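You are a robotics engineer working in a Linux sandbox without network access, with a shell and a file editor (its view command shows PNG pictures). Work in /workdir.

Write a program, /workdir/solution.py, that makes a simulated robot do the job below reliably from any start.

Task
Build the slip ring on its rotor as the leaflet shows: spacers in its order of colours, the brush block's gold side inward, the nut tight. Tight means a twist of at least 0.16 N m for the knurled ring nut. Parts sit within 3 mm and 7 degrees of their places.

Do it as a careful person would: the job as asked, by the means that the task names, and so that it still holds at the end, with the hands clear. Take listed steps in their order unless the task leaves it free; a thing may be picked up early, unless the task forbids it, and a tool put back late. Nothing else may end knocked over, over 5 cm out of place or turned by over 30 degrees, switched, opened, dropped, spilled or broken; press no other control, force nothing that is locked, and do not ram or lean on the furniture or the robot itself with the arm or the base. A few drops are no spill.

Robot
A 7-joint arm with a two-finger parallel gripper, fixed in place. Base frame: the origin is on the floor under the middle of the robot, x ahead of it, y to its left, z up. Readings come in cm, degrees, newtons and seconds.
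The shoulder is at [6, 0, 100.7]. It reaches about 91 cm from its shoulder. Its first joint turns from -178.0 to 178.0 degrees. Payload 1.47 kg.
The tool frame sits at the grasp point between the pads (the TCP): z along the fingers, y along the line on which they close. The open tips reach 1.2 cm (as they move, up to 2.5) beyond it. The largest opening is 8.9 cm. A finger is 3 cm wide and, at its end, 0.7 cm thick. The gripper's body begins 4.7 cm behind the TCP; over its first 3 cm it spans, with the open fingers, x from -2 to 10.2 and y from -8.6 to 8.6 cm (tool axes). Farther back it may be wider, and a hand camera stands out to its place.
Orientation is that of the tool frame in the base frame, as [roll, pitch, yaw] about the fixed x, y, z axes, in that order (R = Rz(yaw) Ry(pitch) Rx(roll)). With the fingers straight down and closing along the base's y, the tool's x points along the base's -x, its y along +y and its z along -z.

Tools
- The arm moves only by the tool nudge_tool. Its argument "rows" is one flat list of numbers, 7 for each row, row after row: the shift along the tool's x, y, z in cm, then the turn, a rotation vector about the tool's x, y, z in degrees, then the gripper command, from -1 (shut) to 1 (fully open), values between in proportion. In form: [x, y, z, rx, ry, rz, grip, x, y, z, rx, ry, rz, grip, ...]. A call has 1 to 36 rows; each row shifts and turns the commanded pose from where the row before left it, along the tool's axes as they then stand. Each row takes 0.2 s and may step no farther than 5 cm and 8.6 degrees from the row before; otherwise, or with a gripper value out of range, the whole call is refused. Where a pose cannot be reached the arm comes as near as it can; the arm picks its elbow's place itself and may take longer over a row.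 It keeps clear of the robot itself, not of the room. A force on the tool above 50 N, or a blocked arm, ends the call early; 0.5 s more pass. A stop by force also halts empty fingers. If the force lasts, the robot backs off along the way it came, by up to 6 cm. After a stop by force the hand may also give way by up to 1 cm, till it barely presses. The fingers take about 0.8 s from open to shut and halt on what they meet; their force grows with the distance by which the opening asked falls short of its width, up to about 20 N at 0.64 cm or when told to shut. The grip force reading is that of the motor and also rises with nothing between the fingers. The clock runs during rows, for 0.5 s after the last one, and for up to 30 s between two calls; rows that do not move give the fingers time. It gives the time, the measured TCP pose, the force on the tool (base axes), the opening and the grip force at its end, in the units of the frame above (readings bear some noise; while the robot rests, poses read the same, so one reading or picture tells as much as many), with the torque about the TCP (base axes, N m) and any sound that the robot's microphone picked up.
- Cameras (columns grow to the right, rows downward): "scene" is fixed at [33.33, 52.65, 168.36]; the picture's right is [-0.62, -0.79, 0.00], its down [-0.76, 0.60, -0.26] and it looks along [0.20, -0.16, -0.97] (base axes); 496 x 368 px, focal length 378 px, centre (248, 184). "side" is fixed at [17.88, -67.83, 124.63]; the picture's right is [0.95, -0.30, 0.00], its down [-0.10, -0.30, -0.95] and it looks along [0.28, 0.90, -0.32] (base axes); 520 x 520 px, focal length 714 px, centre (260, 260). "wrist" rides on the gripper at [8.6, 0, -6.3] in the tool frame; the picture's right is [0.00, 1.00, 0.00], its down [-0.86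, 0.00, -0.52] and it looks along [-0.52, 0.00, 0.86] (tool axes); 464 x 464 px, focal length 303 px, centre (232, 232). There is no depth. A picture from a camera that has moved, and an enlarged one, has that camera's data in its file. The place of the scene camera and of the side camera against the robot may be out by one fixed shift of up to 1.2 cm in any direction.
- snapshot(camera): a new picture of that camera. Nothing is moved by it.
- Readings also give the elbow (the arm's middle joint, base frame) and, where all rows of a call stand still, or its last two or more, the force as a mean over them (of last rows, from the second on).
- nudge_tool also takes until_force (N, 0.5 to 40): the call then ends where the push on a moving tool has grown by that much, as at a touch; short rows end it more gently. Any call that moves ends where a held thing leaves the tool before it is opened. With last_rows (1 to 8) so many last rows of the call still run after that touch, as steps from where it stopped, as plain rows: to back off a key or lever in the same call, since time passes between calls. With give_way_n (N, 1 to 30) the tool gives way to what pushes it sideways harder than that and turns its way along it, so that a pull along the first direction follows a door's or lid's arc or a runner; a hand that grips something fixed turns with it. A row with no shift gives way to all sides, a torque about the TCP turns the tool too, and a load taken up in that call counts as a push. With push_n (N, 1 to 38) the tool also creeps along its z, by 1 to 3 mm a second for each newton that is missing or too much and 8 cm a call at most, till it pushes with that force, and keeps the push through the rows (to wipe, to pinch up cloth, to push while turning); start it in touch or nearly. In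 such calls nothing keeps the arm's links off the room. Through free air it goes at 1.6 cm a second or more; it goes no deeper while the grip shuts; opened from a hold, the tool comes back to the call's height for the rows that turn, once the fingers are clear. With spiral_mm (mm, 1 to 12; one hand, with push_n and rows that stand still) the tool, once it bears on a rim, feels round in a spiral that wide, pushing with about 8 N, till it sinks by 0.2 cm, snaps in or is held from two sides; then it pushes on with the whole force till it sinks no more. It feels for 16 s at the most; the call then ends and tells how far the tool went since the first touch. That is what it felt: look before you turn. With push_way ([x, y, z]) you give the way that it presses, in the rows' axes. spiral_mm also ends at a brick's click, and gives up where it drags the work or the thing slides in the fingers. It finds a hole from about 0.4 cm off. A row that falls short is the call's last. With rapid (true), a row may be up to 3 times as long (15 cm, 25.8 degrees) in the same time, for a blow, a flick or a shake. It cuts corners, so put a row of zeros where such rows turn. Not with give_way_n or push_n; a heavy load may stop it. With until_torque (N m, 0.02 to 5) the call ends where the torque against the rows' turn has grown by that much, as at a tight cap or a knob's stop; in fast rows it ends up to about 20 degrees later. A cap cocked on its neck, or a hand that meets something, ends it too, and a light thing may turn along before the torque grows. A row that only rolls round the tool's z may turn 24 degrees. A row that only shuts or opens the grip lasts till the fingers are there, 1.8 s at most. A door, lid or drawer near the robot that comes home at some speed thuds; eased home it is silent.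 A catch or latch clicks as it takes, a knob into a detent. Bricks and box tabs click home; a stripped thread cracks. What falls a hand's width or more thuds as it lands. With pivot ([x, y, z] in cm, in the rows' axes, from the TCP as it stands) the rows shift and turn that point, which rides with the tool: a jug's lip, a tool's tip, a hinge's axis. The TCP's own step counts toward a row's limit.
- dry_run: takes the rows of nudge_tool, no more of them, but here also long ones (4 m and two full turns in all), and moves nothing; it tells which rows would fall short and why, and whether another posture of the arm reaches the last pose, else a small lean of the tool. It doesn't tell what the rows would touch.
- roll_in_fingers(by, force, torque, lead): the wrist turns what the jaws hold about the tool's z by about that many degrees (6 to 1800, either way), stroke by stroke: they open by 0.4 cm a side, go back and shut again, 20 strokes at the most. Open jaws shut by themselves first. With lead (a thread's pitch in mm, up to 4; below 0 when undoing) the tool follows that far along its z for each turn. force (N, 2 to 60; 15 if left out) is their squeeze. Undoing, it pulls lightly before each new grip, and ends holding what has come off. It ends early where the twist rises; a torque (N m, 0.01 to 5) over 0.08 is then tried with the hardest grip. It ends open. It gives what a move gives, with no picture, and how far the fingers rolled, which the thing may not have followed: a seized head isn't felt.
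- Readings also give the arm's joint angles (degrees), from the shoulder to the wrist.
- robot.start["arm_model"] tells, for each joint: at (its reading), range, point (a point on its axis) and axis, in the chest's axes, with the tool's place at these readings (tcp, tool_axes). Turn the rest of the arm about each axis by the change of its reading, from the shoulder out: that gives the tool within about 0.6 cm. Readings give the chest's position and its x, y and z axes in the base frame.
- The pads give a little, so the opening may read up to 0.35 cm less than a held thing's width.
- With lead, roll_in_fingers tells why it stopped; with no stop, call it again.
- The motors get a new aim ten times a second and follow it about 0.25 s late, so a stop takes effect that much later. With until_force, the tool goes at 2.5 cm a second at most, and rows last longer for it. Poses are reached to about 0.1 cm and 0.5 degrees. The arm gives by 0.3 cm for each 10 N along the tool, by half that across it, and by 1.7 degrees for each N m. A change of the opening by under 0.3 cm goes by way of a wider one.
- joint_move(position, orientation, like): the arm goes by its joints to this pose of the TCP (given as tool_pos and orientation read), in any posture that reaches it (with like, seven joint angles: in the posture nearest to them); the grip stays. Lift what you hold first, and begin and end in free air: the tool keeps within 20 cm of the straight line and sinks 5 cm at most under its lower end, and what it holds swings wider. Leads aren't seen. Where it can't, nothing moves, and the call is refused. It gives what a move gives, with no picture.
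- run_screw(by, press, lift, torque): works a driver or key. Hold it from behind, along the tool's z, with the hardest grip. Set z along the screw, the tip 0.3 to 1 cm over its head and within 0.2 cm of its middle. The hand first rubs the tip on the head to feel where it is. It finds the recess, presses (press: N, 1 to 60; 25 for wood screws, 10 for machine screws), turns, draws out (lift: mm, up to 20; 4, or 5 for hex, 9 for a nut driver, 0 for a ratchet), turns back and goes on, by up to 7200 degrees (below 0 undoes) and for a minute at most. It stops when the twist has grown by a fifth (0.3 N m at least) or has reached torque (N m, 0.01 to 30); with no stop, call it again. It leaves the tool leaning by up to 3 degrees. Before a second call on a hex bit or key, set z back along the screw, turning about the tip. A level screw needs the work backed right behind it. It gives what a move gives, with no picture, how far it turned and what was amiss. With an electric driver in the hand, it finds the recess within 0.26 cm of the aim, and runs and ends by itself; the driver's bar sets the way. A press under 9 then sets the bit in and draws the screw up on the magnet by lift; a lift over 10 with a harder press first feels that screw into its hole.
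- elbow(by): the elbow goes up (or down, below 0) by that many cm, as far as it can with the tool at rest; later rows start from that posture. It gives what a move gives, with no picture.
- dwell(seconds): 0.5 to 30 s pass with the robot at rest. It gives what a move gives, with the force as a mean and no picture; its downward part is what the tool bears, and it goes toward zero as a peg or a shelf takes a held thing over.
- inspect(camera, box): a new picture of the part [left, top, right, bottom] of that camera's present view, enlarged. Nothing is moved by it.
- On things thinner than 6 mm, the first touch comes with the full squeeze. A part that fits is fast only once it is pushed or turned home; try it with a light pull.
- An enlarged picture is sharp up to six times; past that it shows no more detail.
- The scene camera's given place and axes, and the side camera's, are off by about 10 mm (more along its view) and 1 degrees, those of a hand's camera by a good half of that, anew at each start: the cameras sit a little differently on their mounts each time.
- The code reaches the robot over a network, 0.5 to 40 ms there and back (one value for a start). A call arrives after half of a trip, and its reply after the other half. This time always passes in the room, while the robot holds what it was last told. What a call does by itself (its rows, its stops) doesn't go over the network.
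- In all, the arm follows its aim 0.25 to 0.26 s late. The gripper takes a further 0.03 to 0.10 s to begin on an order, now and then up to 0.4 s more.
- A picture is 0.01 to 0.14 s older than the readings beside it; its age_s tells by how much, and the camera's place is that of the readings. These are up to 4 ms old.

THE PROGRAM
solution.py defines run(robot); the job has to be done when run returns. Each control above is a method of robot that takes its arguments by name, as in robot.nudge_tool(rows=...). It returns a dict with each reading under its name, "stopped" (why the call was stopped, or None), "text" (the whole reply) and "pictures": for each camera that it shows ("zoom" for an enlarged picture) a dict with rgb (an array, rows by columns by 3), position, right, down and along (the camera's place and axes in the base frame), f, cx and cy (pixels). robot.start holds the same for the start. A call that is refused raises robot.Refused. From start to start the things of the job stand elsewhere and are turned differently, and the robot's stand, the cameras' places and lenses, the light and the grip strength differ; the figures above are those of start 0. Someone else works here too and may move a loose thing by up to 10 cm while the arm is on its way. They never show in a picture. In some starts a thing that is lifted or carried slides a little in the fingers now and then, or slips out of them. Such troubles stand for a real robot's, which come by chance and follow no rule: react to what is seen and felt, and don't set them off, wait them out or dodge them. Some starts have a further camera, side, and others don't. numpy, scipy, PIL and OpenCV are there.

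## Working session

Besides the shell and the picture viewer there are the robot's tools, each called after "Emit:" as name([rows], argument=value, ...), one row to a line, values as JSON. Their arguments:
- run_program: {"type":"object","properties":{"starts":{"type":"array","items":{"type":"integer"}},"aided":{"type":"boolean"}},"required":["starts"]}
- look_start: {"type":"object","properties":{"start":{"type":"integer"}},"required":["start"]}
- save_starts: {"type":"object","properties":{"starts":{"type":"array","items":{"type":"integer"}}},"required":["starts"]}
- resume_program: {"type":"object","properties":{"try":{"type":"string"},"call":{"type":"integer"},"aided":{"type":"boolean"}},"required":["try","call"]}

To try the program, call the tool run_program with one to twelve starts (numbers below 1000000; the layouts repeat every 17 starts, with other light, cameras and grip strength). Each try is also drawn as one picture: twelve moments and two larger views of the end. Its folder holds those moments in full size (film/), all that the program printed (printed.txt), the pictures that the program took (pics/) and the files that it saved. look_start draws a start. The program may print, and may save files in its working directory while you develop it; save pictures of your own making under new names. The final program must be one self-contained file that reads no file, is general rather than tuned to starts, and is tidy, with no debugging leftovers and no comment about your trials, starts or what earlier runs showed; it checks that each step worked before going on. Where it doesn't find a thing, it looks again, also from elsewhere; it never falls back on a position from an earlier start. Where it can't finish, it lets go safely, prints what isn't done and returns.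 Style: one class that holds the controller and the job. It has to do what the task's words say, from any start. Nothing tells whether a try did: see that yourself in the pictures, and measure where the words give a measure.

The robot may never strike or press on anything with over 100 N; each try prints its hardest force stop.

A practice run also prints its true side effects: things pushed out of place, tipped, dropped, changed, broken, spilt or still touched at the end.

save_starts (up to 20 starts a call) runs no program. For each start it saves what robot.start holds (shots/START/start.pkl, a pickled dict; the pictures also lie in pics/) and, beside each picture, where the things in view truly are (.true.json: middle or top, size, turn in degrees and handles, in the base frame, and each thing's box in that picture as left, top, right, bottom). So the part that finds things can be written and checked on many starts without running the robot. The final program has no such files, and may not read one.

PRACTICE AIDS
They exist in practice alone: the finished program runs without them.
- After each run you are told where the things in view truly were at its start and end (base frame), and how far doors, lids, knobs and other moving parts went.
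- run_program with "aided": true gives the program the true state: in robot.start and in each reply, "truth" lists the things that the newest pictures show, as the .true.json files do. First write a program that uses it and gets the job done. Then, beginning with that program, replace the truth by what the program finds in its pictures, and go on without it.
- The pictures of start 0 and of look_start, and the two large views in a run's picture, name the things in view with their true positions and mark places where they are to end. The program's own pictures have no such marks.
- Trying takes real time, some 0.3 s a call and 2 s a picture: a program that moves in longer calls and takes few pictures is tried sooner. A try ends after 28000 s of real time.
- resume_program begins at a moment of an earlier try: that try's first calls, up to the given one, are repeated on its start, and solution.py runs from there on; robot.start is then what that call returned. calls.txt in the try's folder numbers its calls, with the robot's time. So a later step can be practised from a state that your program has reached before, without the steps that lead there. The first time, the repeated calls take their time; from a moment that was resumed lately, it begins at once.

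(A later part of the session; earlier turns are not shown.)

```bash
cd /workdir && sed -n 1,480p src/job.py
```

```text
# The hand

def tool_axes(yaw, tilt):
    """The tool's x, y and z as rows. Yaw is the side of the camera; tilt leans the fingers toward that side."""
    out, c, s = heading(yaw), np.cos(np.radians(tilt)), np.sin(np.radians(tilt))
    return np.array([out * c + UP * s, heading(yaw - 90), out * s - UP * c])


def tip_depth(gap):
    """How far the fingertips reach beyond the TCP; they swing forward on links as they close."""
    return np.sqrt(5.5 ** 2 - (gap / 2 - 0.9) ** 2) - 3.0


def hand_boxes(gap):
    """The hand as boxes in the tool frame: the fingers first, then links, body, camera and wrist."""
    half, tip = gap / 2, tip_depth(gap)
    right = [(-1.55, 1.55, half, half + 0.75, tip - 3.8, tip), (-1.55, 1.55, half, half + 1.4, tip - 4, tip - 1.6),
             (-1.8, 1.8, half, half + 2.6, -4.7, tip - 3.6)]
    left = [(x0, x1, -y1, -y0, z0, z1) for x0, x1, y0, y1, z0, z1 in right]
    return [box for pair in zip(right, left) for box in pair] + [
        (-2, 2, -half - 4.2, half + 4.2, -7.7, -4.7), (2, 10.4, -2.5, 2.5, -7.7, -4.7),
        (2, 12.5, -3, 3, -12, -7.7), (-4.5, 4.5, -6, 6, -20, -7.7)]


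def hand_points(gap):
    grids = [np.meshgrid(*[np.linspace(a, b, int((b - a) / (0.6 if k < 4 else 1.4)) + 2)
                           for a, b in zip(box[::2], box[1::2])]) for k, box in enumerate(hand_boxes(gap))]
    return np.vstack([np.stack(grid, -1).reshape(-1, 3) for grid in grids])


def pinch(point, width, yaw, tilt, dip=0.13):
    """The TCP's place that has the pads' ends just above a point.

    A leaning hand meets it nearer to their lower corners, so that these are at most dip lower.
    """
    lean = abs(np.sin(np.radians(tilt)))
    inset = min(1.5, dip / max(lean, 1e-6))
    edge = np.array([np.copysign(1.5 - inset, -tilt), 0, tip_depth(width)])
    return point + (0.1 + inset * lean) * UP - edge @ tool_axes(yaw, tilt)


class SlipRingJob:
    """Drives the arm and builds the slip ring.

    A step that cannot be done raises RuntimeError; a move in which the held part slips out raises InterruptedError.
    """

    def __init__(self, robot):
        self.robot = robot
        self.shoulder = np.add(robot.start["chest position"], robot.start["arm_model"]["point"][1])
        self.mount = np.zeros(6)    # error of the hand camera's mount
        self.table = BENCH
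        self.foot = None            # the rotor's axis on the bench
        self.front = None           # the direction from the rotor to the leaflet
        self.leaflet = None         # pose of the middle of the leaflet's lower edge
        self.things = []            # what lies loose on the bench
        self.done = []
        self.held = None
        self.opening = FULL_GAP
        self.stack = FLANGE_TOP     # height of what is on the shaft
        self.stand = None           # pose of the brush block's stand once it is empty
        self.housing = None         # pose of the housing once it is on
        self.read(robot.start)

    # Arm and gripper

    def read(self, reply):
        self.position = np.array(reply["tool_pos"], float)
        self.axes = Rotation.from_euler("xyz", reply["orientation"], degrees=True).as_matrix().T
        self.gap = reply["finger_gap"]
        self.joints = reply["joint angles"]
        yaw = np.degrees(np.arctan2(self.axes[1, 0], -self.axes[1, 1]))
        by_joints = self.bearing(self.position) - self.joints[6]
        self.yaw = by_joints + wrap(yaw - by_joints)
        self.tilt = np.degrees(np.arctan2(self.axes[0, 2], -self.axes[2, 2]))
        return reply

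    def bearing(self, point):
        return np.degrees(np.arctan2(point[1] - self.shoulder[1], point[0] - self.shoulder[0]))

    def unwound(self, position, yaw):
        """This yaw as the wrist gets there: by the shorter turn, unless that leads beyond its range."""
        bearing, near = self.bearing(position), self.yaw + wrap(yaw - self.yaw)
        return near if abs(near - bearing) < 184 else bearing + wrap(yaw - bearing)

    def nudge(self, steps, **options):
        grip = 2 * self.opening / FULL_GAP - 1
        rows = [float(value) for step in steps for value in (*step, grip)]
        stopped = self.read(self.robot.nudge_tool(rows=rows, **options))["stopped"]
        if self.held and (self.gap < 0.4 or "left the tool" in str(stopped)):
            self.held = None
            raise InterruptedError("it slipped out of the fingers")
        return stopped

    def move(self, position, yaw=None, tilt=None, step=3.0, **options):
        """Goes in a straight line, bent inward where that is out of reach. Gives the reason if it was stopped."""
        yaw = self.unwound(position, self.yaw if yaw is None else yaw)
        start = np.array([*self.position, self.yaw, self.tilt])
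        way = np.array([*position, yaw, self.tilt if tilt is None else tilt]) - start
        count = int(max(np.linalg.norm(way[:3]) / step, np.linalg.norm(way[3:]) / 7.0)) + 1
        steps, at, axes = [], self.position, self.axes
        for pose in start + way * np.linspace(0, 1, count + 1)[1:, None]:
            turned = tool_axes(*pose[3:])
            for _ in range(3):
                pose[:3] -= max(0, self.stretch(pose[:3], *pose[3:]) - 63.6) * heading(self.bearing(pose))
            shift = pose[:3] - at
            shift *= 4.9 / max(4.9, np.linalg.norm(shift))
            steps.append([*axes @ shift, *Rotation.from_matrix(axes @ turned.T).as_rotvec(degrees=True)])
            at, axes = at + shift, turned
        for first in range(0, count, 36):
            stopped = self.nudge(steps[first:first + 36], **options)
            if stopped:
                return stopped
        return None

    def settle(self, position, yaw, tilt, within=0.07):
        """Corrects the pose until it is in line with its aim."""
        for _ in range(5):
            self.move(position, yaw, tilt)
            if np.linalg.norm((self.position - position)[:2]) < within:
                break
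        return np.linalg.norm(self.position - position) < 0.4

    def lower(self, position, yaw, tilt, force=5, step=0.25):
        """Goes down gently until it arrives or touches. Gives the height that is left."""
        self.move(position, yaw, tilt, step, until_force=force)
        return self.position[2] - position[2]

    def set_opening(self, opening):
        self.opening = opening
        self.nudge([np.zeros(6)])

    def cruise_height(self, tilt):
        """The TCP's height at which the hand and its load pass over the shaft."""
        axes = tool_axes(0, tilt)
        lowest = (hand_points(3.0) @ axes)[:, 2].min()
        if self.held:
            lowest = min(lowest, (self.held.origin @ axes)[2] - 0.5)
        return self.table + SHAFT_TOP + 1.5 - lowest

    def rise(self):
        height = self.cruise_height(self.tilt)
        for _ in range(3):
            if self.position[2] < height - 0.5:
                self.move([*self.position[:2], height], step=2.0)

    def travel(self, position, yaw, tilt):
        """Goes up and across above the parts, drawn in where it would sweep a leaflet, to stay over the position or at it."""
        self.rise()
        if abs(self.joints[2]) > 50:
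            self.read(self.robot.elbow(by=15))
        above = np.array([*position[:2], max(position[2], self.cruise_height(tilt))])
        hand = hand_points(self.opening)
        for inward in (0, 5, 10, 15):
            first, last = (point - inward * heading(self.bearing(point)) for point in (self.position, above))
            sweep = np.linspace([*first, self.yaw, self.tilt], [*last, self.unwound(last, yaw), tilt], 16)
            if all(self.clearance(pose[:3] + hand @ tool_axes(*pose[3:])) > 0.7 for pose in sweep[1:-1]):
                break
        if inward:
            self.move(first)
            self.move(last, yaw, tilt)
        for _ in range(3):
            self.move(above, yaw, tilt)
            if np.linalg.norm(self.position - above) < 1 and max(abs(wrap(self.yaw - yaw)), abs(self.tilt - tilt)) < 3:
                return True
        return False

    # Choosing poses

    def spot(self, back, left):
        """The place on the bench that far behind the rotor and to its left."""
        return self.foot + back * heading(self.front) + left * heading(self.front + 90)

    def stretch(self, position, yaw, tilt):
        """How far the wrist is from the shoulder in this pose."""
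        along = tool_axes(yaw, tilt)[2]
        out = position - 24.7 * along - self.shoulder
        axial = out @ along
        return np.hypot(axial, np.linalg.norm(out - axial * along) - 7.6)

    def reaches(self, position, yaw, tilt):
        return 20 < self.stretch(position, yaw, tilt) < 62.8

    def strain(self, position, yaw):
        """The cost of a turn near the end of the wrist's range, for which the elbow has to swing aside."""
        return 4 * max(0, abs(wrap(yaw - self.bearing(position))) - 160)

    def credible(self, thing, target):
        """There is only one housing and one brush block, so their weaker sightings are not in the way."""
        if thing.kind not in ("housing", "block"):
            return True
        rivals = [other for other in self.things if other.kind == thing.kind]
        return all(other is not target and other.score < 2 * thing.score for other in rivals)

    def clearance(self, points, target=None):
        """The least distance from these points to what stands on the bench, other than the target."""
        if self.foot is None:
            return np.inf
        posts = [(thing.at, *size) for thing in self.things if thing is not target and self.credible(thing, target)
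                 for size in OUTLINES.get(thing.kind, [SIZES[thing.kind]])]
        boxes = [(upright(*self.spot(back, left), self.front), *size) for back, left, *size in FIXED_BOXES]
        if self.stand is not None and getattr(target, "kind", None) != "block":
            boxes.append((self.stand, 1.7, 2.3, 1.8))
        if target is not self.foot:
            posts += [(self.foot, 0.6, SHAFT_TOP), (self.foot, 2.7, FLANGE_TOP), (self.foot, 2.1, self.stack)]
            if self.housing is not None:
                posts.append((self.foot + POCKET.out * heading(self.housing[3]), 1.5, FLANGE_TOP + HOUSING_HEIGHT))
        height = points[:, 2] - self.table
        gaps = [(np.hypot(*(points - at).T[:2]) - radius, top) for at, radius, top in posts]
        for pose, depth, width, top in boxes:
            back, left, _ = np.abs(pose.axes @ (points - pose.origin).T)
            gaps.append((np.hypot((back - depth).clip(0), (left - width).clip(0)), top))
        room = np.sqrt(min((aside.clip(0) ** 2 + (height - top).clip(0) ** 2).min() for aside, top in gaps))
        for sheet in [self.leaflet] + [upright(*self.spot(*place), self.front) for place in OTHER_LEAFLETS]:
            back, left, _ = sheet.axes @ (points - sheet.origin).T
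            ahead = height * np.sin(LEAN) - back * np.cos(LEAN)
            room = min(room, np.maximum.reduce([ahead, np.abs(left) - LEAFLET.half - 0.5, height - LEAFLET.top]).min())
        return room

    def plan(self, place, options, gap, target=None):
        """The best of the options (cost, yaw, tilt) whose pose place(yaw, tilt) is in reach and clear."""
        hand, best, least = hand_points(gap), None, np.inf
        for cost, yaw, tilt in sorted(options):
            if cost >= least:
                break
            position = place(yaw, tilt)
            above = np.array([*position[:2], max(position[2], self.table + 19)])
            if self.reaches(position, yaw, tilt) and self.reaches(above, yaw, tilt):
                room = self.clearance(position + hand @ tool_axes(yaw, tilt), target)
                cost += 25 * max(0, 2 - room) ** 2 + self.strain(position, yaw)
                if room > 0.15 and cost < least:
                    best, least = (position, yaw, tilt), cost
        return best

    # Looking

    def picture(self, point=None, half=None):
        """A picture from the hand's camera, enlarged to half a width of that many cm round a point if given."""
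        if point is None:
            taken = self.robot.snapshot(camera="wrist")["pictures"]["wrist"]
        else:
            camera = self.camera()
            full = camera.rgb.shape[0]
            size = int(np.clip(2 * half * pixels_per_cm(camera, point), full / 6 + 1, full))
            left, top = np.clip(project(camera, point) - size / 2, 0, full - size).astype(int).tolist()
            taken = self.robot.inspect(camera="wrist", box=[left, top, left + size, top + size])["pictures"]["zoom"]
        view = make_view(taken, self.mount)
        fingers = np.concatenate([box_faces(*box) for box in hand_boxes(self.gap)[:6]])
        view.hidden = cv2.dilate(paint(view, fingers @ self.axes + self.position), np.ones((7, 7)))
        return view

    def camera(self):
        lens = self.robot.start["pictures"]["wrist"]
        axes = np.array([[0, 1, 0], np.cross(GAZE, [0, 1, 0]), GAZE]) @ self.axes
        return make_view(dict(lens, position=self.position + CAMERA @ self.axes, right=axes[0], down=axes[1],
                              along=axes[2]), self.mount)

    def aim(self, point, side, tilt, distance):
        """Points the camera at a point, from as near as it can to that side (from the arm's bearing) and tilt."""
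        def place(yaw, lean):
            return point - (CAMERA + distance * GAZE) @ tool_axes(yaw, lean)

        options = [(abs(turn) + 1.5 * abs(lean), self.bearing(point) + side + turn, tilt + lean)
                   for turn in range(-90, 91, 10) for lean in range(-30, 31, 5) if abs(tilt + lean) <= 40]
        pose = self.plan(place, options, FULL_GAP)
        self.rise()
        self.opening = FULL_GAP
        if pose is None or not self.travel(*pose):
            return False
        if self.position[2] > pose[0][2] + 1:
            self.move(*pose, step=2.0)
        return True

    def find_rotor(self):
        scene = self.robot.start["pictures"].get("scene")
        first = self.bearing(unproject(make_view(scene, self.mount), [scene["cx"], scene["cy"]], self.table)
                             if scene else self.position)
        self.move([*self.position[:2], max(self.position[2], self.table + 32)])
        for radius in (54, 42, 62):
            for turn in (0, 35, -35, 70, -70, 105, -105, 140, -140):
                point = np.append(self.shoulder[:2], self.table) + radius * heading(first + turn)
                if abs(first + turn) < 100 and self.aim(point, 0, 31, 44):
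                    view = self.picture()
                    plate = find_plate(view, self.table)
                    if plate is not None:
                        self.foot = np.append(plate[:2], self.table)
                        self.front = wrap(plate[2] + 180 * (abs(wrap(plate[2] - self.bearing(plate))) > 90))
                        self.leaflet = upright(*self.spot(16, 0), self.front)
                        return view
        raise RuntimeError("the rotor was not found")

    def calibrate_camera(self, views):
        """Looks at the rotor from all round, which gives its place and the error of the camera's mount."""
        marks = []
        for side, tilt, distance in ((0, 25, 32), (80, 0, 27), (155, -20, 33), (-155, 0, 26), (-80, -10, 33),
                                     (-30, 15, 27), (40, 10, 30), (120, 10, 30), (-120, 0, 30)):
            if not self.aim(self.foot + 3 * UP, side, tilt, distance):
                continue
            views.append(self.picture())
            plate = find_plate(views[-1], self.table)
            if plate is not None:
                foot = np.append(plate[:2], self.table)
                marks += filter(None, [sight_flange(self.picture(foot + FLANGE_MIDDLE * UP, 4.6), foot)])
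            if len(marks) >= 5:
                for within in (2.4, 0.5):
                    rings = [ring for view in views for ring in find_rings(view, self.table)]
                    self.mount, self.foot, misses = calibrate(rings, marks, self.mount, self.table, within)
                    self.table = self.foot[2]
                    for view in views + [mark.view for mark in marks]:
                        remount(view, self.mount)
                if (misses < 0.08).sum() >= 5:
                    self.front = fit_pose(views, PLATE, standing, [*self.foot, self.front], (0.4, 0.2))[0][3]
                    self.leaflet = upright(*self.spot(16, 0), self.front)
                    return
        raise RuntimeError("the hand's camera could not be calibrated")

    def overview(self, left, back=-3, distance=40):
        return [self.picture()] if self.aim(self.spot(back, left), 0, 28, distance) else []

    def read_order(self):
        """Reads the spacers' order from the leaflet until two looks agree, and notes where the leaflet stands."""
        slope = np.array([np.sin(LEAN), 0, np.cos(LEAN)]) @ self.leaflet.axes
        facing = self.front + 180 - self.bearing(self.leaflet.origin)
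        readings = []
        for turn, left, distance in ((-20, -4, 45), (20, -4, 45), (-30, 0, 50), (30, -8, 50), (-10, -8, 40), (10, 0, 40)):
            middle = self.leaflet.origin + 22 * slope + left * self.leaflet.axes[1]
            if not self.aim(middle - 5 * slope, facing + turn, -30, distance):
                continue
            reading = read_leaflet(self.picture(middle, 25), self.leaflet)
            for earlier in readings if reading else []:
                if earlier.order == reading.order and np.linalg.norm(earlier.view.pos - reading.view.pos) > 6:
                    self.leaflet = leaflet_pose(earlier, reading, self.table)
                    return reading.order
            readings += filter(None, [reading])
        raise RuntimeError("the leaflet could not be read")

    # What lies on the bench

    def on_bench(self, sighting):
        """Whether a sighting lies in the work area, and neither on the leaflet nor on the rotor."""
        offset, view = sighting.top - self.foot, sighting.view
        back, left = offset @ heading(self.front), offset @ heading(self.front + 90)
        behind, beside, _ = self.leaflet.axes @ (sighting.top - self.leaflet.origin)
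        on_leaflet = behind > 0 and abs(beside) < LEAFLET.half + 1
        shaft = project(view, self.foot + np.linspace(0, SHAFT_TOP, 12)[:, None] * UP)
        apart = np.linalg.norm(shaft - project(view, sighting.top), axis=1).min() / pixels_per_cm(view, sighting.top)
        return abs(left) < 48 and -26 < back < 28 and not on_leaflet and apart > 1.8 and np.hypot(back, left) > 3.8

    def notice(self, views):
        """Adds the parts in these views that are not yet listed, the surest first."""
        finders = [(find_rings, 0.6, 0.55)]
        finders += [(find_housings, 1.3, 0.45)] * ("housing" not in self.done)
        finders += [(find_blocks, 1.3, 0.45)] * ("block" not in self.done)
        found = []
        for finder, within, least in finders:
            for seen in group([s for view in views for s in finder(view, self.table) if self.on_bench(s)], within):
                if seen[0].score > least:
                    kind = max((s.kind for s in seen), key=lambda k: sum(s.score for s in seen if s.kind == k))
                    at = np.append(np.median([s.top[:2] for s in seen], 0), self.table)
                    found.append(Record(kind=kind, at=at, score=sum(s.score for s in seen), tries=0))
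        for thing in sorted(found, key=lambda t: -t.score):
            if not self.listed(thing.at):
                self.things.append(thing)

    def listed(self, at):
        return any(np.linalg.norm((at - thing.at)[:2]) < 2.4 for thing in self.things)

    def forget(self, thing, alike=False):
        self.things = [other for other in self.things if other is not thing and not (alike and other.kind == thing.kind)]

    def search(self, near=None):
        """Batches of pictures that go over the bench in different ways, first round a place if one is given."""
        if near is not None:
            yield [self.picture() for side in (0, 100, -100) if self.aim(np.append(near[:2], self.table), side, 10, 34)]
        for lefts, back, distance in (((-18, 0, 18), -3, 40), ((28, 9, -9, -28), -6, 34), ((-34, -12, 12, 34), 4, 38)):
            yield [view for left in lefts for view in self.overview(left, back, distance)]

    def take_listed(self, kind, take):
        for _ in range(6):
            likely = [thing for thing in self.things if thing.kind == kind and thing.tries < 3]
            if not likely:
                break
            thing = max(likely, key=lambda t: t.score / 4 ** t.tries)
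            if take(thing):
                self.forget(thing, alike=kind not in RINGS)
                self.held.thing = thing
                return True
            thing.tries += 1
        return False

    def fetch(self, kind, take):
        """Finds a part of this kind and takes it, looking over the bench again when no likely place is left."""
        if self.take_listed(kind, take):
            return True
        for views in self.search():
            self.things = []
            self.notice(views)
            if self.take_listed(kind, take):
                return True
        return False

    # Holding

    def approach(self, thing, pose, width, above):
        """Comes to that far above a grasp pose, having checked from higher up that the way is still clear."""
        self.rise()
        self.opening = width + 1.4
        if pose is None or not self.travel(*pose):
            return False
        self.notice([self.picture()])
        if self.clearance(pose[0] + hand_points(self.opening) @ tool_axes(*pose[1:]), thing) <= 0:
            return False
        return self.lower(pose[0] + above * UP, *pose[1:], step=0.5) < 0.5

    def grasp(self, pose, width, origin, spin=0.0):
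        """Goes down to a grasp pose, shuts the fingers and checks that they hold a part of this width."""
        position, yaw, tilt = pose
        if self.lower(position + 1.5 * UP, yaw, tilt, step=0.5) > 0.5:
            return False
        if not self.settle(position + 1.2 * UP, yaw, tilt, 0.15) or self.lower(position, yaw, tilt) > 0.35:
            return False
        opening = self.opening
        self.set_opening(0)
        if abs(self.gap - width) > 0.4:
            self.set_opening(opening)
            return False
        self.held = Record(origin=self.axes @ (origin - self.position) * [1, 0, 1], width=width,
                           tilt=self.tilt, spin=spin - self.yaw, thing=None)
        return True

    def holds(self):
        return self.held is not None and abs(self.gap - self.held.width) < 0.45

    def release(self):
        self.held = None
        self.set_opening(min(max(self.gap + 1.2, 3.0), FULL_GAP))
        self.rise()

    def set_down(self, at, yaw):
        """Lowers the held part onto a place until it touches."""
        position, yaw, tilt = self.carrying_pose(at, yaw)
        if not self.travel(position, yaw, tilt):
            return False
        if self.lower(position + 2.5 * UP, yaw, tilt, step=0.5) < 0.3:
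            self.settle(position + 2.4 * UP, yaw, tilt)
            self.lower(position - 1.5 * UP, yaw, tilt, force=3, step=0.15)
        return True

    def put_back(self):
        thing = self.held.thing
        if thing is not None and self.set_down(thing.at, thing.yaw):
            self.things.append(thing)
        self.release()

    def held_pose(self, p):
        """The pose of a held part from its origin, its turn, and its swing about the line between the pads."""
        swing = Rotation.from_rotvec(self.axes[1] * p[4], degrees=True).as_matrix()
        return Record(origin=np.array(p[:3], float), axes=upright(0, 0, 0, p[3]).axes @ swing.T)

    def see_held(self, shape, middle, half, turn, least):
        """Measures how the part sits between the fingers, where it may have slid, swung or turned."""
        held = self.held
        guess = np.array([*(self.position + held.origin @ self.axes), self.yaw + held.spin, self.tilt - held.tilt])
        view = self.picture(guess[:3] + middle * UP, half)
        level, swung = (search_pose([view], shape, self.held_pose,
                                    [guess + [0, 0, -drop, 0, swing] for drop in (0, 0.3, 0.6, 1.0) for swing in swings],
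                                    0.8 + middle / 5, [0.5, 0.5, 0.3, turn, slack])
                        for swings, slack in (((0,), 0.01), ((-24, -16, -10, -5, 5, 10, 16, 24), 8)))
        p, quality = swung if swung[1] > level[1] + 0.05 else level
        if quality < least:
            return False
        origin, ray = self.axes @ (p[:3] - self.position), self.axes @ (p[:3] - view.pos)
        if abs(origin[2] - held.origin[2]) < 0.28:    # one view judges depth too poorly to tell so small a slide
            origin += ray * (held.origin[2] - origin[2]) / ray[2]
        held.origin, held.spin, held.tilt = origin, p[3] - self.yaw, self.tilt - p[4]
        return True

    def carrying_pose(self, origin, yaw):
```

```bash
cd /workdir && sed -n 481,965p src/job.py
```

```text
        """The tool's pose that has the held part upright with its origin there."""
        return origin - self.held.origin @ tool_axes(yaw, self.held.tilt), yaw, self.held.tilt

    def insert(self, mouth, depth, yaw, look):
        """Lowers the held part into a mouth by depth, feeling for the way in if it bears on the rim.

        Before each attempt, look() measures the part in the fingers; yaw() is the side of the camera.
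        """
        for _ in range(3):
            if not self.travel(*self.carrying_pose(mouth + 1.2 * UP, yaw())) or not look():
                return False
            over, inside = (self.carrying_pose(mouth + height * UP, yaw()) for height in (0.35, -depth))
            self.move([*over[0][:2], self.position[2]], *over[1:])
            if self.lower(*over, step=0.5) > 0.3 or not self.settle(*over):
                continue
            left = self.lower(*inside, force=4, step=0.15)
            if left > 0.2 and self.holds():
                self.nudge([np.zeros(6)] * 4, push_n=8, spiral_mm=3, push_way=(self.axes @ -UP).tolist())
                left = self.position[2] - inside[0][2]
                if 0.2 < left < depth - 0.2:
                    left = self.lower(self.position - left * UP, *inside[1:], force=4, step=0.15)
            if left <= 0.2 or not self.holds():
                return self.holds()
        return False

    def push_home(self, bottom):
        """Slides the inserted part straight down until its origin is at this height or it touches."""
        origin = self.position + self.held.origin @ self.axes
        if origin[2] > bottom:
            self.lower(self.position + (bottom - origin[2]) * UP, self.yaw, self.held.tilt, force=6, step=0.3)

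    def press(self, position, yaw, gap):
        """Presses lightly with the fingertips, down to this position at most."""
        pose = (position + tip_depth(gap) * UP, yaw, 0)
        self.rise()
        self.opening = gap
        if self.travel(*pose) and self.settle(np.append(position[:2], self.position[2]), yaw, 0):
            self.lower(*pose, force=8, step=0.3)
        self.rise()

    # The rings

    def ring_grasp(self, thing):
        """Plans a grasp on a ring; in a tight place, with the ring nearer to one edge of the pads."""
        radius = RINGS[thing.kind][0]
        liked = (0, 60, -60)[thing.tries % 3]
        options = [(3 * tilt + 0.1 * abs(turn - liked), self.bearing(thing.at) + turn, tilt)
                   for tilt in range(0, 46, 5) for turn in range(-180, 180, 10)]
        for aside, most in ((0, 45), (0.9, 5), (-0.9, 10)):
            pose = self.plan(lambda yaw, tilt: pinch(thing.at + aside * heading(yaw), 2 * radius, yaw, tilt),
                             [option for option in options if option[2] <= most], 2 * radius + 1.4, thing)
            if pose is not None:
                break
        return pose

    def take_ring(self, thing):
        """Comes down to a ring, checks from close by where and what it is, and takes it."""
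        radius, height = RINGS[thing.kind]
        pose = self.ring_grasp(thing)
        if not self.approach(thing, pose, 2 * radius, 4):
            return False
        view = self.picture(thing.at + height * UP, 4)
        xy, quality = search_pose([view], ring_shape(thing.kind), lambda p: upright(*p, self.table), [thing.at[:2]], 0.8)
        shift = np.append(xy - thing.at[:2], 0)
        if quality < 0.62 or np.linalg.norm(shift) > 0.7:
            self.rise()
            self.forget(thing)
            self.notice([self.picture()])
            return False
        thing.at, thing.yaw = thing.at + shift, pose[1]
        kind = ring_kind(view, thing.at + height * UP, radius)
        if kind != thing.kind:
            thing.kind = kind
            return False
        return self.grasp((pose[0] + shift, *pose[1:]), 2 * radius, thing.at)

    def put_ring(self, kind):
        """Carries the held ring to the shaft and slides it on as far as the hand can go."""
        low = self.foot + max(self.stack, 5.5) * UP
        options = [(abs(turn), self.bearing(self.foot) + turn, self.held.tilt) for turn in range(-160, 161, 10)]
        pose = self.plan(lambda yaw, _: self.carrying_pose(low, yaw)[0], options, self.gap + 1.2, self.foot)
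        yaw = self.bearing(self.foot) if pose is None else pose[1]
        if not self.insert(self.foot + SHAFT_TOP * UP, 0.55 if kind == "nut" else 1.4, lambda: yaw,
                           lambda: self.see_held(ring_shape(kind), 0.5, RINGS[kind][0] + 1.1, 0.01, 0.62)):
            return False
        under_palm = (self.held.origin[2] + 4.7) / np.cos(np.radians(self.tilt)) - 0.8
        self.push_home(self.table + max(self.stack - 0.1, SHAFT_TOP - under_palm))
        return True

    def ring_lift(self, kind):
        """How far above its place a ring of this kind sits on the shaft, or None if it is not seen there."""
        radius, height = RINGS[kind]
        seat = self.foot + self.stack * UP
        for turn in (0, 70, -70):
            if turn or abs(self.tilt) > 10 or np.linalg.norm((self.position - seat)[:2]) > 2:
                self.travel(seat, self.bearing(seat) + turn, 0)
            view = self.picture(seat + 1.5 * UP, 4)
            view.hidden |= paint(view, post(0.7, self.stack + height, SHAFT_TOP) + self.foot)
            fits = [fit_pose([view], ring_shape(kind, True), standing, seat + lift * UP, (0.15, 0.1, 0.06), [0.03, 0.03, 0.3])
                    for lift in (0, 0.3, 0.6)]
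            for p, quality in sorted(fits, key=lambda fit: -fit[1])[:1]:
                if quality > 0.65 and p[2] > seat[2] - 0.45 and ring_kind(view, p + height * UP, radius) == kind:
                    return p[2] - seat[2]
        return None

    def seat_ring(self, kind):
        """Whether the ring is in its place on the shaft, after a light press if it is not at first."""
        lift = self.ring_lift(kind)
        if lift is None or lift > 0.3:
            self.press(self.foot + max(self.stack + RINGS[kind][1], SHAFT_TOP - 6.8) * UP, self.bearing(self.foot), 1.8)
            lift = self.ring_lift(kind)
        if lift is not None and lift > 0.3:
            raise RuntimeError("it does not go down to its place")
        return lift is not None

    # The housing and the brush block

    def measure(self, shape, middle, seeds, spread, slack, pose_of=standing, least=0.45):
        """Fits a part to enlarged views from several sides. Gives its pose, or None, and the views."""
        views = []
        covering = np.concatenate([post(2.8, 1.8, FLANGE_TOP), post(1.7, 0, self.stack), post(0.7, 0, SHAFT_TOP)]) + self.foot
        if self.stand is not None:
            covering = np.concatenate([covering, STAND @ self.stand.axes + self.stand.origin])
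        for side in (125, -125, 60, -60):
            if self.aim(middle, side, -5, 26):
                views.append(self.picture(middle, 5.3 + spread))
                views[-1].hidden |= paint(views[-1], covering)
                if len(views) >= 2:
                    p, quality = search_pose(views, shape, pose_of, seeds, spread, slack)
                    if quality > least:
                        return p, views
                    if quality < least - 0.2:
                        break
        return None, views

    def measure_housing(self, at, heights, turns):
        seeds = [[*at[:2], self.table + height, turn] for height in heights for turn in turns]
        return self.measure(HOUSING, np.array(seeds[0][:3]) + 3.8 * UP, seeds, 1.2, [1, 1, 0.1, 20])[0]

    def tall_grasp(self, target, p, width, height, offset, turns):
        """Plans a grasp on an upright part such that the hand can also turn it to face away from the leaflet.

        The fingertips come to that height on it, offset outward. Turns are the camera's sides, with their costs.
        """
        def place(yaw, tilt):
            return p[:3] + offset * heading(p[3]) + height * UP - tip_depth(width) * tool_axes(yaw, tilt)[2]

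        turns = [(turn, cost + 2 * self.strain(self.foot, self.front + 180 + turn)) for turn, cost in turns]
        options = [(3 * abs(tilt) + cost + 0.1 * abs(wrap(p[3] + turn - self.bearing(p))), p[3] + turn, tilt)
                   for turn, cost in turns for tilt in range(-30, 31, 3)]
        return self.plan(place, options, width + 1.4, target)

    def take_tall(self, thing, shape, p, pose, width, above):
        """Comes down over an upright part, checks that it is still there, and takes it."""
        if not self.approach(thing, pose, width, above):
            return False
        view = self.picture(p[:3] + 4 * UP, 6)
        now, quality = fit_pose([view], shape, standing, p, (0.3, 0.15, 0.08), [0.3, 0.3, 0.02, 1, 0.1, 0.1][:len(p)])
        if quality < 0.35 or np.linalg.norm(now[:2] - p[:2]) > 0.3:
            self.rise()
            self.forget(thing)
            return False
        thing.at, thing.yaw = standing(p).origin, pose[1]
        return self.grasp(pose, width, thing.at, p[3])

    def housing_grasp(self, target, p):
        turns = [(side + turn, 0.5 * abs(turn)) for side in (0, 180) for turn in range(-25, 26, 5)]
        return self.tall_grasp(target, p, 4.2, HOUSING_HEIGHT - 3.2, 0, turns)

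    def take_housing(self, thing):
        p = self.measure_housing(thing.at, [0], range(0, 360, 10))
        if p is None:
            self.forget(thing)
            return False
        return self.take_tall(thing, HOUSING, p, self.housing_grasp(thing, p), 4.2, 4.2)

    def see_housing(self):
        """Measures the housing on the rotor while its pocket is empty."""
        turns = np.arange(-30, 31, 10) + self.front + 180
        self.housing = self.measure_housing(self.foot, [FLANGE_TOP, FLANGE_TOP + 0.6], turns)
        return self.housing

    def true_up_housing(self, look):
        """Corrects the housing until it is down and faces the right way; look() measures it anew."""
        seat = self.foot + FLANGE_TOP * UP
        for tolerance in (3.2, 3.2, 4, 4.5, 5):
            if self.housing[2] < seat[2] + 0.2 and abs(wrap(self.housing[3] - self.front - 180)) < tolerance:
                return
            p = np.array([*seat[:2], *self.housing[2:]])
            pose = self.housing_grasp(self.foot, p)
            self.rise()
            self.opening = 5.6
            if pose is not None and self.travel(*pose) and self.grasp(pose, 4.2, p[:3], p[3]):
                with suppress(InterruptedError):
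                    self.move(*self.carrying_pose(p[:3], self.front + 180 - self.held.spin), until_torque=0.3)
                    self.push_home(seat[2] - 0.1)
                self.release()
            if look() is None:
                break
        raise RuntimeError("the housing does not sit in its place")

    def put_housing(self, _):
        if not self.insert(self.foot + self.stack * UP, 1.5, lambda: self.front + 180 - self.held.spin,
                           lambda: self.see_held(HOUSING, 5, 5.5, 5, 0.45)):
            return False
        self.push_home(self.table + FLANGE_TOP - 0.1)
        return True

    def seat_housing(self, _):
        if self.see_housing() is None:
            return False
        self.true_up_housing(self.see_housing)
        return True

    def take_block(self, thing):
        """Takes the brush block. Its pose has x toward the silver side, which is to face outward."""
        tips = [(0, 0)] + [tip for angle in (7, -7, 15, -15) for tip in ((angle, 0), (0, angle))]
        seeds = [[*thing.at[:2], self.table + height, turn, *tip]
                 for height in (0.2, 1.1) for turn in range(0, 180, 15) for tip in tips]
        p, views = self.measure(BLOCK_IN_STAND, np.append(thing.at[:2], self.table + 4.2), seeds, 1.6,
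                                [1, 1, 0.3, 20, 5, 5], least=0.55)
        if p is None:
            self.forget(thing)
            return False
        faces = [block_face(view, standing(p)) for view in views]
        for turn in (0, 180, 30, 210, -30, 150):
            if abs(sum(faces)) < 2 and self.aim(p[:3] + 4 * UP, wrap(p[3] + turn - self.bearing(p)), -10, 24):
                faces.append(block_face(self.picture(p[:3] + 4 * UP, 5), standing(p)))
        if abs(sum(faces)) < 2:
            return False
        if sum(faces) > 0:
            p[3:] = p[3] + 180, -p[4], -p[5]
        pose = self.tall_grasp(thing, p, 2.0, BLOCK_HEIGHT - 2.2, 1.05, [(180, 0), (0, 20)])
        if not self.take_tall(thing, BLOCK_IN_STAND, p, pose, 2.0, 3.2):
            return False
        self.stand = self.stand or upright(*standing(p).origin, p[3])
        return True

    def block_lift(self):
        """How far above the pocket's floor the block sits, or None. Its place also tells the housing's turn."""
        floor = self.foot + (FLANGE_TOP + POCKET.floor) * UP
        seeds = [[*floor + POCKET.out * heading(turn) + lift * UP, turn]
                 for turn in self.front + 180 + np.arange(-30, 31, 10) for lift in np.arange(0, 4.5, 0.5)]
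        p, _ = self.measure(BLOCK_IN_POCKET, floor + 5 * UP, seeds, 0.4, [0.3, 0.3, 0.5, 5])
        if p is None or abs(np.linalg.norm((p[:3] - floor)[:2]) - POCKET.out) > 0.35:
            return None
        self.housing[3] = np.degrees(np.arctan2(p[1] - floor[1], p[0] - floor[0]))
        return p[2] - floor[2]

    def put_block(self, _):
        self.move(self.position + 2 * UP, step=0.5)
        slot = self.housing[:3] + POCKET.out * heading(self.housing[3])
        if not self.insert(slot + POCKET.top * UP, 1.2, lambda: self.housing[3] - self.held.spin,
                           lambda: self.see_held(BLOCK, 3, 4.5, 1, 0.5)):
            return False
        self.push_home(slot[2] + POCKET.floor + 0.5)
        return True

    def seat_block(self, _):
        """Whether the block is down in its pocket, after a light press if need be, with the housing turned right."""
        for _ in range(3):
            lift = self.block_lift()
            if lift is None:
                return False
            if lift < 0.25:
                self.true_up_housing(self.block_lift)
                return True
            outside = self.foot + (POCKET.out + 0.6) * heading(self.housing[3])
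            self.press(outside + (FLANGE_TOP + POCKET.floor + BLOCK_HEIGHT) * UP, self.housing[3] + 90, 0)
        raise RuntimeError("it does not go down in its pocket")

    # The nut

    def grip_nut(self):
        """Takes the nut on the shaft afresh. Tells whether it is there."""
        around = self.foot + (self.stack + 0.35 + tip_depth(3.0)) * UP
        self.opening = 4.4
        if self.position[2] > around[2] + 1.5:
            self.travel(around, self.bearing(around), 0)
            self.settle(np.append(around[:2], self.position[2]), None, 0, 0.15)
            self.lower(around, None, 0)
        self.settle(around, None, 0)
        self.set_opening(0)
        return abs(self.gap - 2 * RINGS["nut"][0]) < 0.4

    def seat_nut(self, kind):
        """Screws the nut down until the twist rises, and checks that it has come to rest on the cover."""
        for torque in NUT_TORQUES:
            if not self.grip_nut():
                self.release()
                return False
            reply = self.read(self.robot.roll_in_fingers(by=540, force=15, torque=torque, lead=NUT_PITCH_MM))
            if "rose to the torque" in reply["text"]:
                self.release()
                lift = self.ring_lift(kind)
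                if lift is not None and lift < 0.3:
                    return True
        self.release()
        raise RuntimeError("it does not get tight")

    # Parts that have fallen

    def measure_fallen(self, kind, at):
        """The pose of a part that rests near this place in any way, or None."""
        shape, rests = resting_ways(kind)
        middle = SIZES[kind][1] / 2
        seeds = [[*at[:2], self.table + height, way, lean, spin] for height, lean, spin in rests for way in range(0, 360, 15)]
        spread, least = (1.3, 0.72) if kind in RINGS else (4.6, 0.47)
        p, views = self.measure(shape, np.append(at[:2], self.table + 1.5), seeds, spread, [1, 1, 0.3, 10, 5, 10],
                                lambda p: leaning(p, middle), least)
        if p is not None and kind == "block" and p[4] > 30:
            if sum(block_end(view, leaning(p, middle)) for view in views) < 0:
                p[3:] = p[3] + 180, 180 - p[4], -p[5]
        return None if p is None or np.linalg.norm(p[:2] - self.foot[:2]) < middle + 1 else leaning(p, middle)

    def find_fallen(self, kind, near):
        """Looks at all that is new on the bench, the nearest to this place first, until it finds the part."""
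        tried = []
        for views in self.search(near):
            count = len(self.things)
            self.notice(views)
            places = [(0.5, thing.at) for thing in self.things[count:] if thing.kind == kind]
            self.things[count:] = [thing for thing in self.things[count:] if thing.kind in RINGS and thing.kind != kind]
            strays = group([s for view in views for s in find_strays(view, self.table) if self.on_bench(s)], 1.5)
            places += [(seen[1].score, (seen[0].top + seen[1].top) / 2) for seen in strays if len(seen) > 1]
            places = [(np.linalg.norm((at - near)[:2]) - 100 * score, at) for score, at in places if not self.listed(at)]
            for _, at in sorted(places, key=lambda place: place[0])[:8]:
                if all(np.linalg.norm((at - other)[:2]) > 1 for other in tried):
                    tried.append(at)
                    pose = self.measure_fallen(kind, at)
                    if pose is not None:
                        return pose
        raise RuntimeError("it was not found")

    def fallen_grasp(self, kind, grip, width, way, lean):
        """Plans a grasp on a part that leans that way. Also gives the hand's tilt that sets it upright, or None.

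        A ring need only be tipped so far that it falls flat.
        """
        steepest, spare = (45, 45) if kind in RINGS else (70, 2)

        def upright_tilt(yaw, tilt):
            needed = tilt + lean * np.cos(np.radians(yaw - way))
            return np.clip(needed, -35, steepest) if -35 - spare <= needed <= steepest + spare else None

        point = np.append(grip[:2], max(self.table, grip[2] - (1.6 if lean > 45 else 0.45)))
        dip = max(0.13, 0.4 * (grip[2] - point[2]))
        turns = range(0, 360, 15) if lean < 12 else (0, 7, -7, 180, 187, 173)
        options = [(abs(tilt) + lean * abs(heading(turn)[1]) + 150 * (upright_tilt(way + turn, tilt) is None), way + turn, tilt)
                   for turn in turns for tilt in range(-35, 41, 5)]
        pose = self.plan(lambda yaw, tilt: pinch(point, width, yaw, tilt, dip), options, width + 1.2)
        return pose, pose and upright_tilt(*pose[1:])

    def take_fallen(self, kind, pose):
        """Takes a fallen part across its width, by its top end if it can. Gives how it is held, or None."""
        axis = pose.axes[2] * (-1 if kind in RINGS and pose.axes[2, 2] < 0 else 1)
        lean, way = np.degrees([np.arccos(axis[2]), np.arctan2(axis[1], axis[0])])
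        if kind in RINGS:
            radius, height = RINGS[kind]
            grips = [(2 * radius, height / 2, 0)] + ([(height, height / 2, 90)] if lean > 70 else [])
        elif kind == "housing":
            grips = [(4.2, height, 0) for height in (7.4, 8.2, 4.0, 0.5) if height > 7 or abs(pose.axes[0, 2]) > 0.9]
        else:
            grips = [(2.0 if abs(pose.axes[1, 2]) < 0.7 else 0.8, height, 0) for height in (5.0, 6.2, 3.3, 1.6, 0.4)]
        for width, height, turn in grips:
            grip = pose.origin + height * pose.axes[2]
            grasp, tipped = self.fallen_grasp(kind, grip, width, way + turn, lean)
            if grasp is None:
                continue
            tipping = tipped is not None and height >= grips[0][1] and not turn
            below = np.append(grip[:2], self.table)
            self.rise()
            self.opening = width + 1.2
            if not self.travel(*grasp) or not self.grasp(grasp, width, pose.origin if tipping else below):
                break
            self.held.tilt = tipped if tipping else grasp[2]
            ends = pose.origin - below + np.outer([grips[0][1], 0], pose.axes[2])
            return Record(tipping=tipping, below=below, ends=ends, width=grips[0][0], yaw=grasp[1], tilt=grasp[2],
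                          way=way, lean=lean)
        return None

    def set_upright(self, kind, pose):
        """Takes a fallen part, tips it upright and lowers it onto a free spot.

        Where it lies too awkwardly for that, it is only laid down again in a better way.
        """
        hold = self.take_fallen(kind, pose)
        if hold is None:
            return
        width = hold.width

        def lies_well(at, yaw):
            top, foot = at + hold.ends @ upright(0, 0, 0, yaw - hold.yaw).axes
            return (self.clearance(np.linspace(top, foot, 4)) > width
                    and self.fallen_grasp(kind, top, width, hold.way + yaw - hold.yaw, hold.lean)[1] is not None)

        spots = [self.spot(back, left) for back in (-6, -1, 4, 9) for left in (9, 13, 17, 21, -9, -13, -17, -21)]
        spots = [at for at in spots + [hold.below] if self.clearance(at[None]) > SIZES[kind][0] + 0.5]
        for at in sorted(spots, key=lambda at: 0.1 * abs(np.linalg.norm(at - self.shoulder) - 62) - min(self.clearance(at[None]), 7)):
            turns = range(-30, 31, 15) if hold.tipping else range(-160, 161, 20)
            options = [(abs(turn), self.bearing(at) + turn, self.held.tilt) for turn in turns
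                       if hold.tipping or lies_well(at, self.bearing(at) + turn)]
            down = self.plan(lambda yaw, _: self.carrying_pose(at, yaw)[0], options, width + 1.4)
            if down is not None and self.travel(down[0], down[1], hold.tilt) and self.set_down(at, down[1]):
                return
        self.held.origin, self.held.tilt = self.held.origin * 0, hold.tilt
        self.set_down(hold.below + tip_depth(width) * UP, hold.yaw)

    def retrieve(self, kind, near):
        """Finds a part that has fallen and lists it, once it stands upright on the bench."""
        for _ in range(9):
            pose = self.find_fallen(kind, near)
            middle = pose.origin + SIZES[kind][1] / 2 * pose.axes[2]
            lean, lift = (21, 1.3) if kind == "block" else (7, 0.3)
            if abs(pose.axes[2, 2]) > np.cos(np.radians(lean)) and middle[2] < self.table + SIZES[kind][1] / 2 + lift:
                self.things.append(Record(kind=kind, at=np.append(middle[:2], self.table), score=9.0, tries=0))
                return
            with suppress(InterruptedError):
                self.set_upright(kind, pose)
            near = self.position + tip_depth(self.gap) * self.axes[2]
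            self.release()
            self.move(self.position, tilt=0)
        raise RuntimeError("it has fallen and could not be set upright")

    # The job

    def survey(self):
        views = [self.find_rotor()]
        views += self.overview(18) + self.overview(-17)
        self.calibrate_camera(views)
        order = self.read_order()
        self.notice(views)
        return order

    def add(self, kind):
        """Takes a part, puts it in and checks its seat. One that slips out or does not go in is taken again."""
        take, put, seat = {"housing": (self.take_housing, self.put_housing, self.seat_housing),
                           "block": (self.take_block, self.put_block, self.seat_block),
                           "nut": (self.take_ring, self.put_ring, self.seat_nut),
                           }.get(kind, (self.take_ring, self.put_ring, self.seat_ring))
        for _ in range(8):
            if not self.fetch(kind, take):
                self.forget(Record(kind=kind), alike=True)
                self.retrieve(kind, self.foot)
                continue
            with suppress(InterruptedError):
                if not put(kind):
                    self.put_back()
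                    continue
            left_at = self.position
            self.release()
            if np.linalg.norm((left_at - self.foot)[:2]) < 7 and seat(kind):
                self.stack += RINGS[kind][1] if kind in RINGS else 0
                self.done.append(kind)
                return
            self.retrieve(kind, left_at)
        raise RuntimeError("it could not be put in its place")

    def withdraw(self):
        with suppress(InterruptedError):
            if self.held:
                self.put_back()
        self.rise()
        self.move([*self.position[:2], max(self.position[2], self.table + 26)])

    def run(self):
        steps = ["the whole slip ring"]
        try:
            first, second, third, fourth = self.survey()
            steps = ["bearing", first, "brass", second, "brass", third, "brass", fourth, "bearing",
                     "housing", "block", "cover", "nut"]
            while steps:
                self.add(steps[0])
                steps.pop(0)
            steps = ["the last check of the brush block"]
            if not self.seat_block("block"):
                raise RuntimeError("it is not seen in its pocket")
            print("The slip ring is built and its nut is tight.")
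        except (RuntimeError, InterruptedError, self.robot.Refused) as trouble:
            print(f"Stopped at {steps[0]}: {trouble}. Not done: {', '.join(steps)}.")
        self.withdraw()


def run(robot):
    SlipRingJob(robot).run()
```

```bash
cd /workdir && cat src/devtail.py src/trace.txt lg.py ed.py dev.py
```

```text
# ---- development wrapper
import pickle, time, os, traceback, sys
np.set_printoptions(precision=2, suppress=True, linewidth=200)
_LOG = open("log.txt", "w")
_N = [0]
_VIEWS = []
def log(*a):
    print(*a, file=_LOG, flush=True)
class Proxy:
    def __init__(s, r): s._r = r; s.start = r.start; s.Refused = r.Refused
    def __getattr__(s, name):
        def call(**kw):
            r = getattr(s._r, name)(**kw); _N[0] += 1
            if name in ("snapshot", "inspect"):
                log(f"  #{_N[0]} {name} view{len(_VIEWS)}")
            else:
                o = {k: v for k, v in kw.items() if k != "rows"}
                extra = [l for l in r["text"].split("\n") if l.split(":")[0] not in ("t", "tool_pos", "orientation", "wrist_force", "mean force", "ft_torque", "finger_gap", "grasp_force", "joint angles", "elbow", "chest position", "chest axes", "joints allow a turn about the tool's z of")]
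                log(f"  #{_N[0]} {name[:5]} n{len(kw.get('rows', [])) // 7} {o or ''} t{r.get('t')} {r.get('tool_pos')} {r.get('orientation')} F{r.get('mean force', r.get('wrist_force'))} gap{r.get('finger_gap')} j{[round(j) for j in r.get('joint angles', [])]}", *extra)
            return r
        return call
def short(v):
    if isinstance(v, Record): return "<" + " ".join(f"{k}={short(x)}" for k, x in vars(v).items() if k in ("kind", "at", "order", "top")) + ">"
    if isinstance(v, (list, tuple)): return "(" + ", ".join(short(x) for x in v[:5]) + ")"
    if isinstance(v, (float, np.floating)): return f"{v:.2f}"
    if callable(v): return v.__name__
    return str(v)
def trace(owner, name, args=True):
    f = getattr(owner, name) if owner else globals()[name]
    def g(*a, **k):
        r = f(*a, **k)
        log(f"{name}({', '.join(short(x) for x in a[bool(owner):][:2]) if args else ''}) -> {short(r)}")
        return r
    setattr(owner, name, g) if owner else globals().__setitem__(name, g)
_picture = SlipRingJob.picture
def picture(self, *a, **k):
    v = _picture(self, *a, **k); v.n = len(_VIEWS); v.marks = []
    v.state = dict(position=self.position, axes=self.axes, gap=self.gap, call=_N[0], foot=self.foot, front=self.front, stack=self.stack, held=self.held and Record(**vars(self.held)))
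    _VIEWS.append(v); return v
SlipRingJob.picture = picture
_fit = fit_pose
def fit_pose(views, shape, pose_of, guess, reaches, slack=None):
    x, q = _fit(views, shape, pose_of, guess, reaches, slack)
    if len(x) > 2 or reaches[-1] < 0.06:
        for v in views:
            v.marks.append((q, posed(shape.outline(v, pose_of(x))[0], pose_of(x))[:, :3].astype(np.float32)))
    return x, q
_see = SlipRingJob.see_held
def see_held(self, *a):
    o, t, s = self.held.origin, self.held.tilt, self.held.spin; r = _see(self, *a)
    log("HELD", self.held.thing.kind, r, self.held.origin, "moved", self.held.origin - o, f"tilt {self.held.tilt:.1f} ({self.held.tilt - t:+.1f}) spin {self.held.spin - s:+.1f} q {max([m[0] for m in _VIEWS[-1].marks] + [0]):.2f}")
    return r
SlipRingJob.see_held = see_held
_notice = SlipRingJob.notice
def notice(self, views):
    n = len(self.things); _notice(self, views)
    if len(self.things) > n: log("NEW", "; ".join(f"{t.kind} {t.at[:2]} {t.score:.1f}" for t in self.things[n:]))
SlipRingJob.notice = notice
for n in TRACE_M.split():
    if hasattr(SlipRingJob, n): trace(SlipRingJob, n)
for n in TRACE_F.split():
    if n in globals(): trace(None, n, False)
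def run(robot):
    job = SlipRingJob(Proxy(robot)); t0 = time.time()
    try:
        DEV_MAIN(job)
    except Exception:
        log(traceback.format_exc()); print(traceback.format_exc()[-120:])
    log("END foot", job.foot, "front", job.front, "leaflet", job.leaflet, "mount", job.mount, "real", round(time.time() - t0), "cpu", round(time.process_time()))
    for v in _VIEWS: v.rgb = cv2.imencode(".png", v.rgb.astype(np.uint8))[1]; v.hidden = cv2.imencode(".png", v.hidden)[1]
    pickle.dump(_VIEWS, open("views.pkl", "wb"))
TRACE_M = "read_order ring_grasp take_ring approach grasp insert ring_lift put_ring add tall_grasp take_tall take_housing take_block lower press put_back set_down block_lift true_up_housing measure find_fallen set_upright retrieve"
TRACE_F = "find_plate calibrate read_leaflet block_face block_end search_pose"
import sys,re,glob
# lg.py RUN... : only the noteworthy lines of each log
for run in [r for a in sys.argv[1:] for r in sorted(glob.glob(f'runs/{a}*'))]:
    out=[]; lifts=[]; view=''; nut=[]; faces=[]
    L=open(run+'/log.txt').read().split('\n')
    for i,l in enumerate(L):
        m=re.search(r'view(\d+)$',l); view=m[1] if m else view
        note=None
        if l.startswith('HELD'):
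            m=re.search(r'(True|False) .*moved \[([^\]]*)\] tilt \S+ \((\S+)\) spin (\S+) q (\S+)',l); d=[abs(float(x)) for x in m[2].split()]
            if m[1]=='False' or max(d)>0.25 or abs(float(m[3]))>1 or abs(float(m[4]))>2.5: note=l
        elif l.startswith('ring_lift'):
            v=l.split('-> ')[1]; lifts.append(v)
            if v=='None' or abs(float(v))>0.25: note=l
        elif l.startswith('block_face'): faces.append(l.split('-> ')[1][:2])
        elif re.match(r'(take_\w+|insert|put_ring|grasp|approach).*-> False|(ring_grasp|tall_grasp|read_leaflet).*-> None|press|put_back|block_lift|measure.*\(None|Trace|\w*Error',l): note=l
        elif l.startswith('NEW') and any(x.startswith('NEW') for x in L[:i]): note=l
        elif 'roll_' in l: nut.append(re.sub(r'.*fingers rolled: (\S+).*?(stopped: .*)?$',r'\1 \2',l).strip()[:60])
        elif l.startswith('  #') and re.search('heard|spiral|out of reach|left|blocked|above|limit',l): note=re.sub(r" j\[[^]]*\]|'push_way[^}]*| F\[[^]]*\]",'',l)
        if note: out.append(f' L{i} v{view} '+note.strip().replace('kind=','')[:170])
    hs=[re.search(r'-> \(\[([^\]]*)\]',l) for l in L if l.startswith('measure')]
    print('==',run[5:],open(run+'/printed.txt').read().strip()[-150:],'|',L[-2][-20:]); print(' lifts',' '.join(lifts),'faces',' '.join(faces),'nut',nut); print('\n'.join(out[:int(__import__('os').environ.get('N',14))]))
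class F:
    def __init__(s,p): s.p=p; s.t=open(p).read()
    def rep(s,a,b,n=1):
        assert s.t.count(a)>=1,a
        assert n is None or s.t.count(a)==n,(s.t.count(a),a)
        s.t=s.t.replace(a,b); open(s.p,'w').write(s.t)
    def cut(s,a,b,new):
        i=s.t.index(a); k=s.t.index(b,i); s.t=s.t[:i]+new+s.t[k:]; open(s.p,'w').write(s.t)
v=F('src/vision.py'); j=F('src/job.py')
import sys,pickle,time; sys.path.insert(0,'src')
from vision import *
np.set_printoptions(precision=3,suppress=True,linewidth=200)
def draw(view,outlines,k=1,gamma=0.75,crop=None):
    im=(255*(view.rgb[:,:,::-1]/255).clip(0,1)**gamma).astype(np.uint8); im=cv2.resize(im,None,fx=k,fy=k,interpolation=cv2.INTER_CUBIC)
    for o,c in zip(outlines,[(0,255,255),(255,0,255),(0,255,0),(255,255,0)]*5):
        for p in (project(view,o[:,:3])+.5)*k-.5: cv2.circle(im,(int(p[0]*16),int(p[1]*16)),14,c,-1,cv2.LINE_AA,4)
    if crop is not None:
        c=((project(view,crop[0])+.5)*k).astype(int); h=crop[1]
        im=cv2.copyMakeBorder(im,h,h,h,h,0); c=np.clip(c,0,np.array(im.shape[1::-1])-2*h); im=im[c[1]:c[1]+2*h,c[0]:c[0]+2*h]
    return im
def sheet(name,L,cols):
    L=list(L)
    while len(L)%cols: L.append(L[0]*0)
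    cv2.imwrite(f'v/{name}.png',np.vstack([np.hstack(L[i:i+cols]) for i in range(0,len(L),cols)]))
def get(T,n): return [t for t in T if t['name'].startswith(n)][0]
def load(run):
    V=pickle.load(open(f'runs/{run}/views.pkl','rb'))
    for v in V: v.rgb=cv2.imdecode(v.rgb,1).astype(np.float32); v.hidden=cv2.imdecode(v.hidden,0)
    return V
def show(v,size=400,marks=True):
    m=sorted(getattr(v,'marks',[]),key=lambda m:-m[0])[:1] if marks else []
    im=draw(v,[x[1] for x in m]); c,_=cv2.findContours(v.hidden,cv2.RETR_LIST,cv2.CHAIN_APPROX_NONE); cv2.drawContours(im,c,-1,(255,120,0),1)
    im=cv2.resize(im,(size,size),interpolation=cv2.INTER_AREA); cv2.putText(im,f'{v.n} '+(f'{m[0][0]:.2f}' if m else ''),(3,16),0,0.55,(0,0,255),2); return im
if __name__=='__main__':
    V=load(sys.argv[1]); idx=[int(i) for i in sys.argv[2:]]
    sheet('a',[show(V[i],400 if len(idx)<=8 else 320) for i in idx],min(len(idx),4 if len(idx)<=8 else 5))
```

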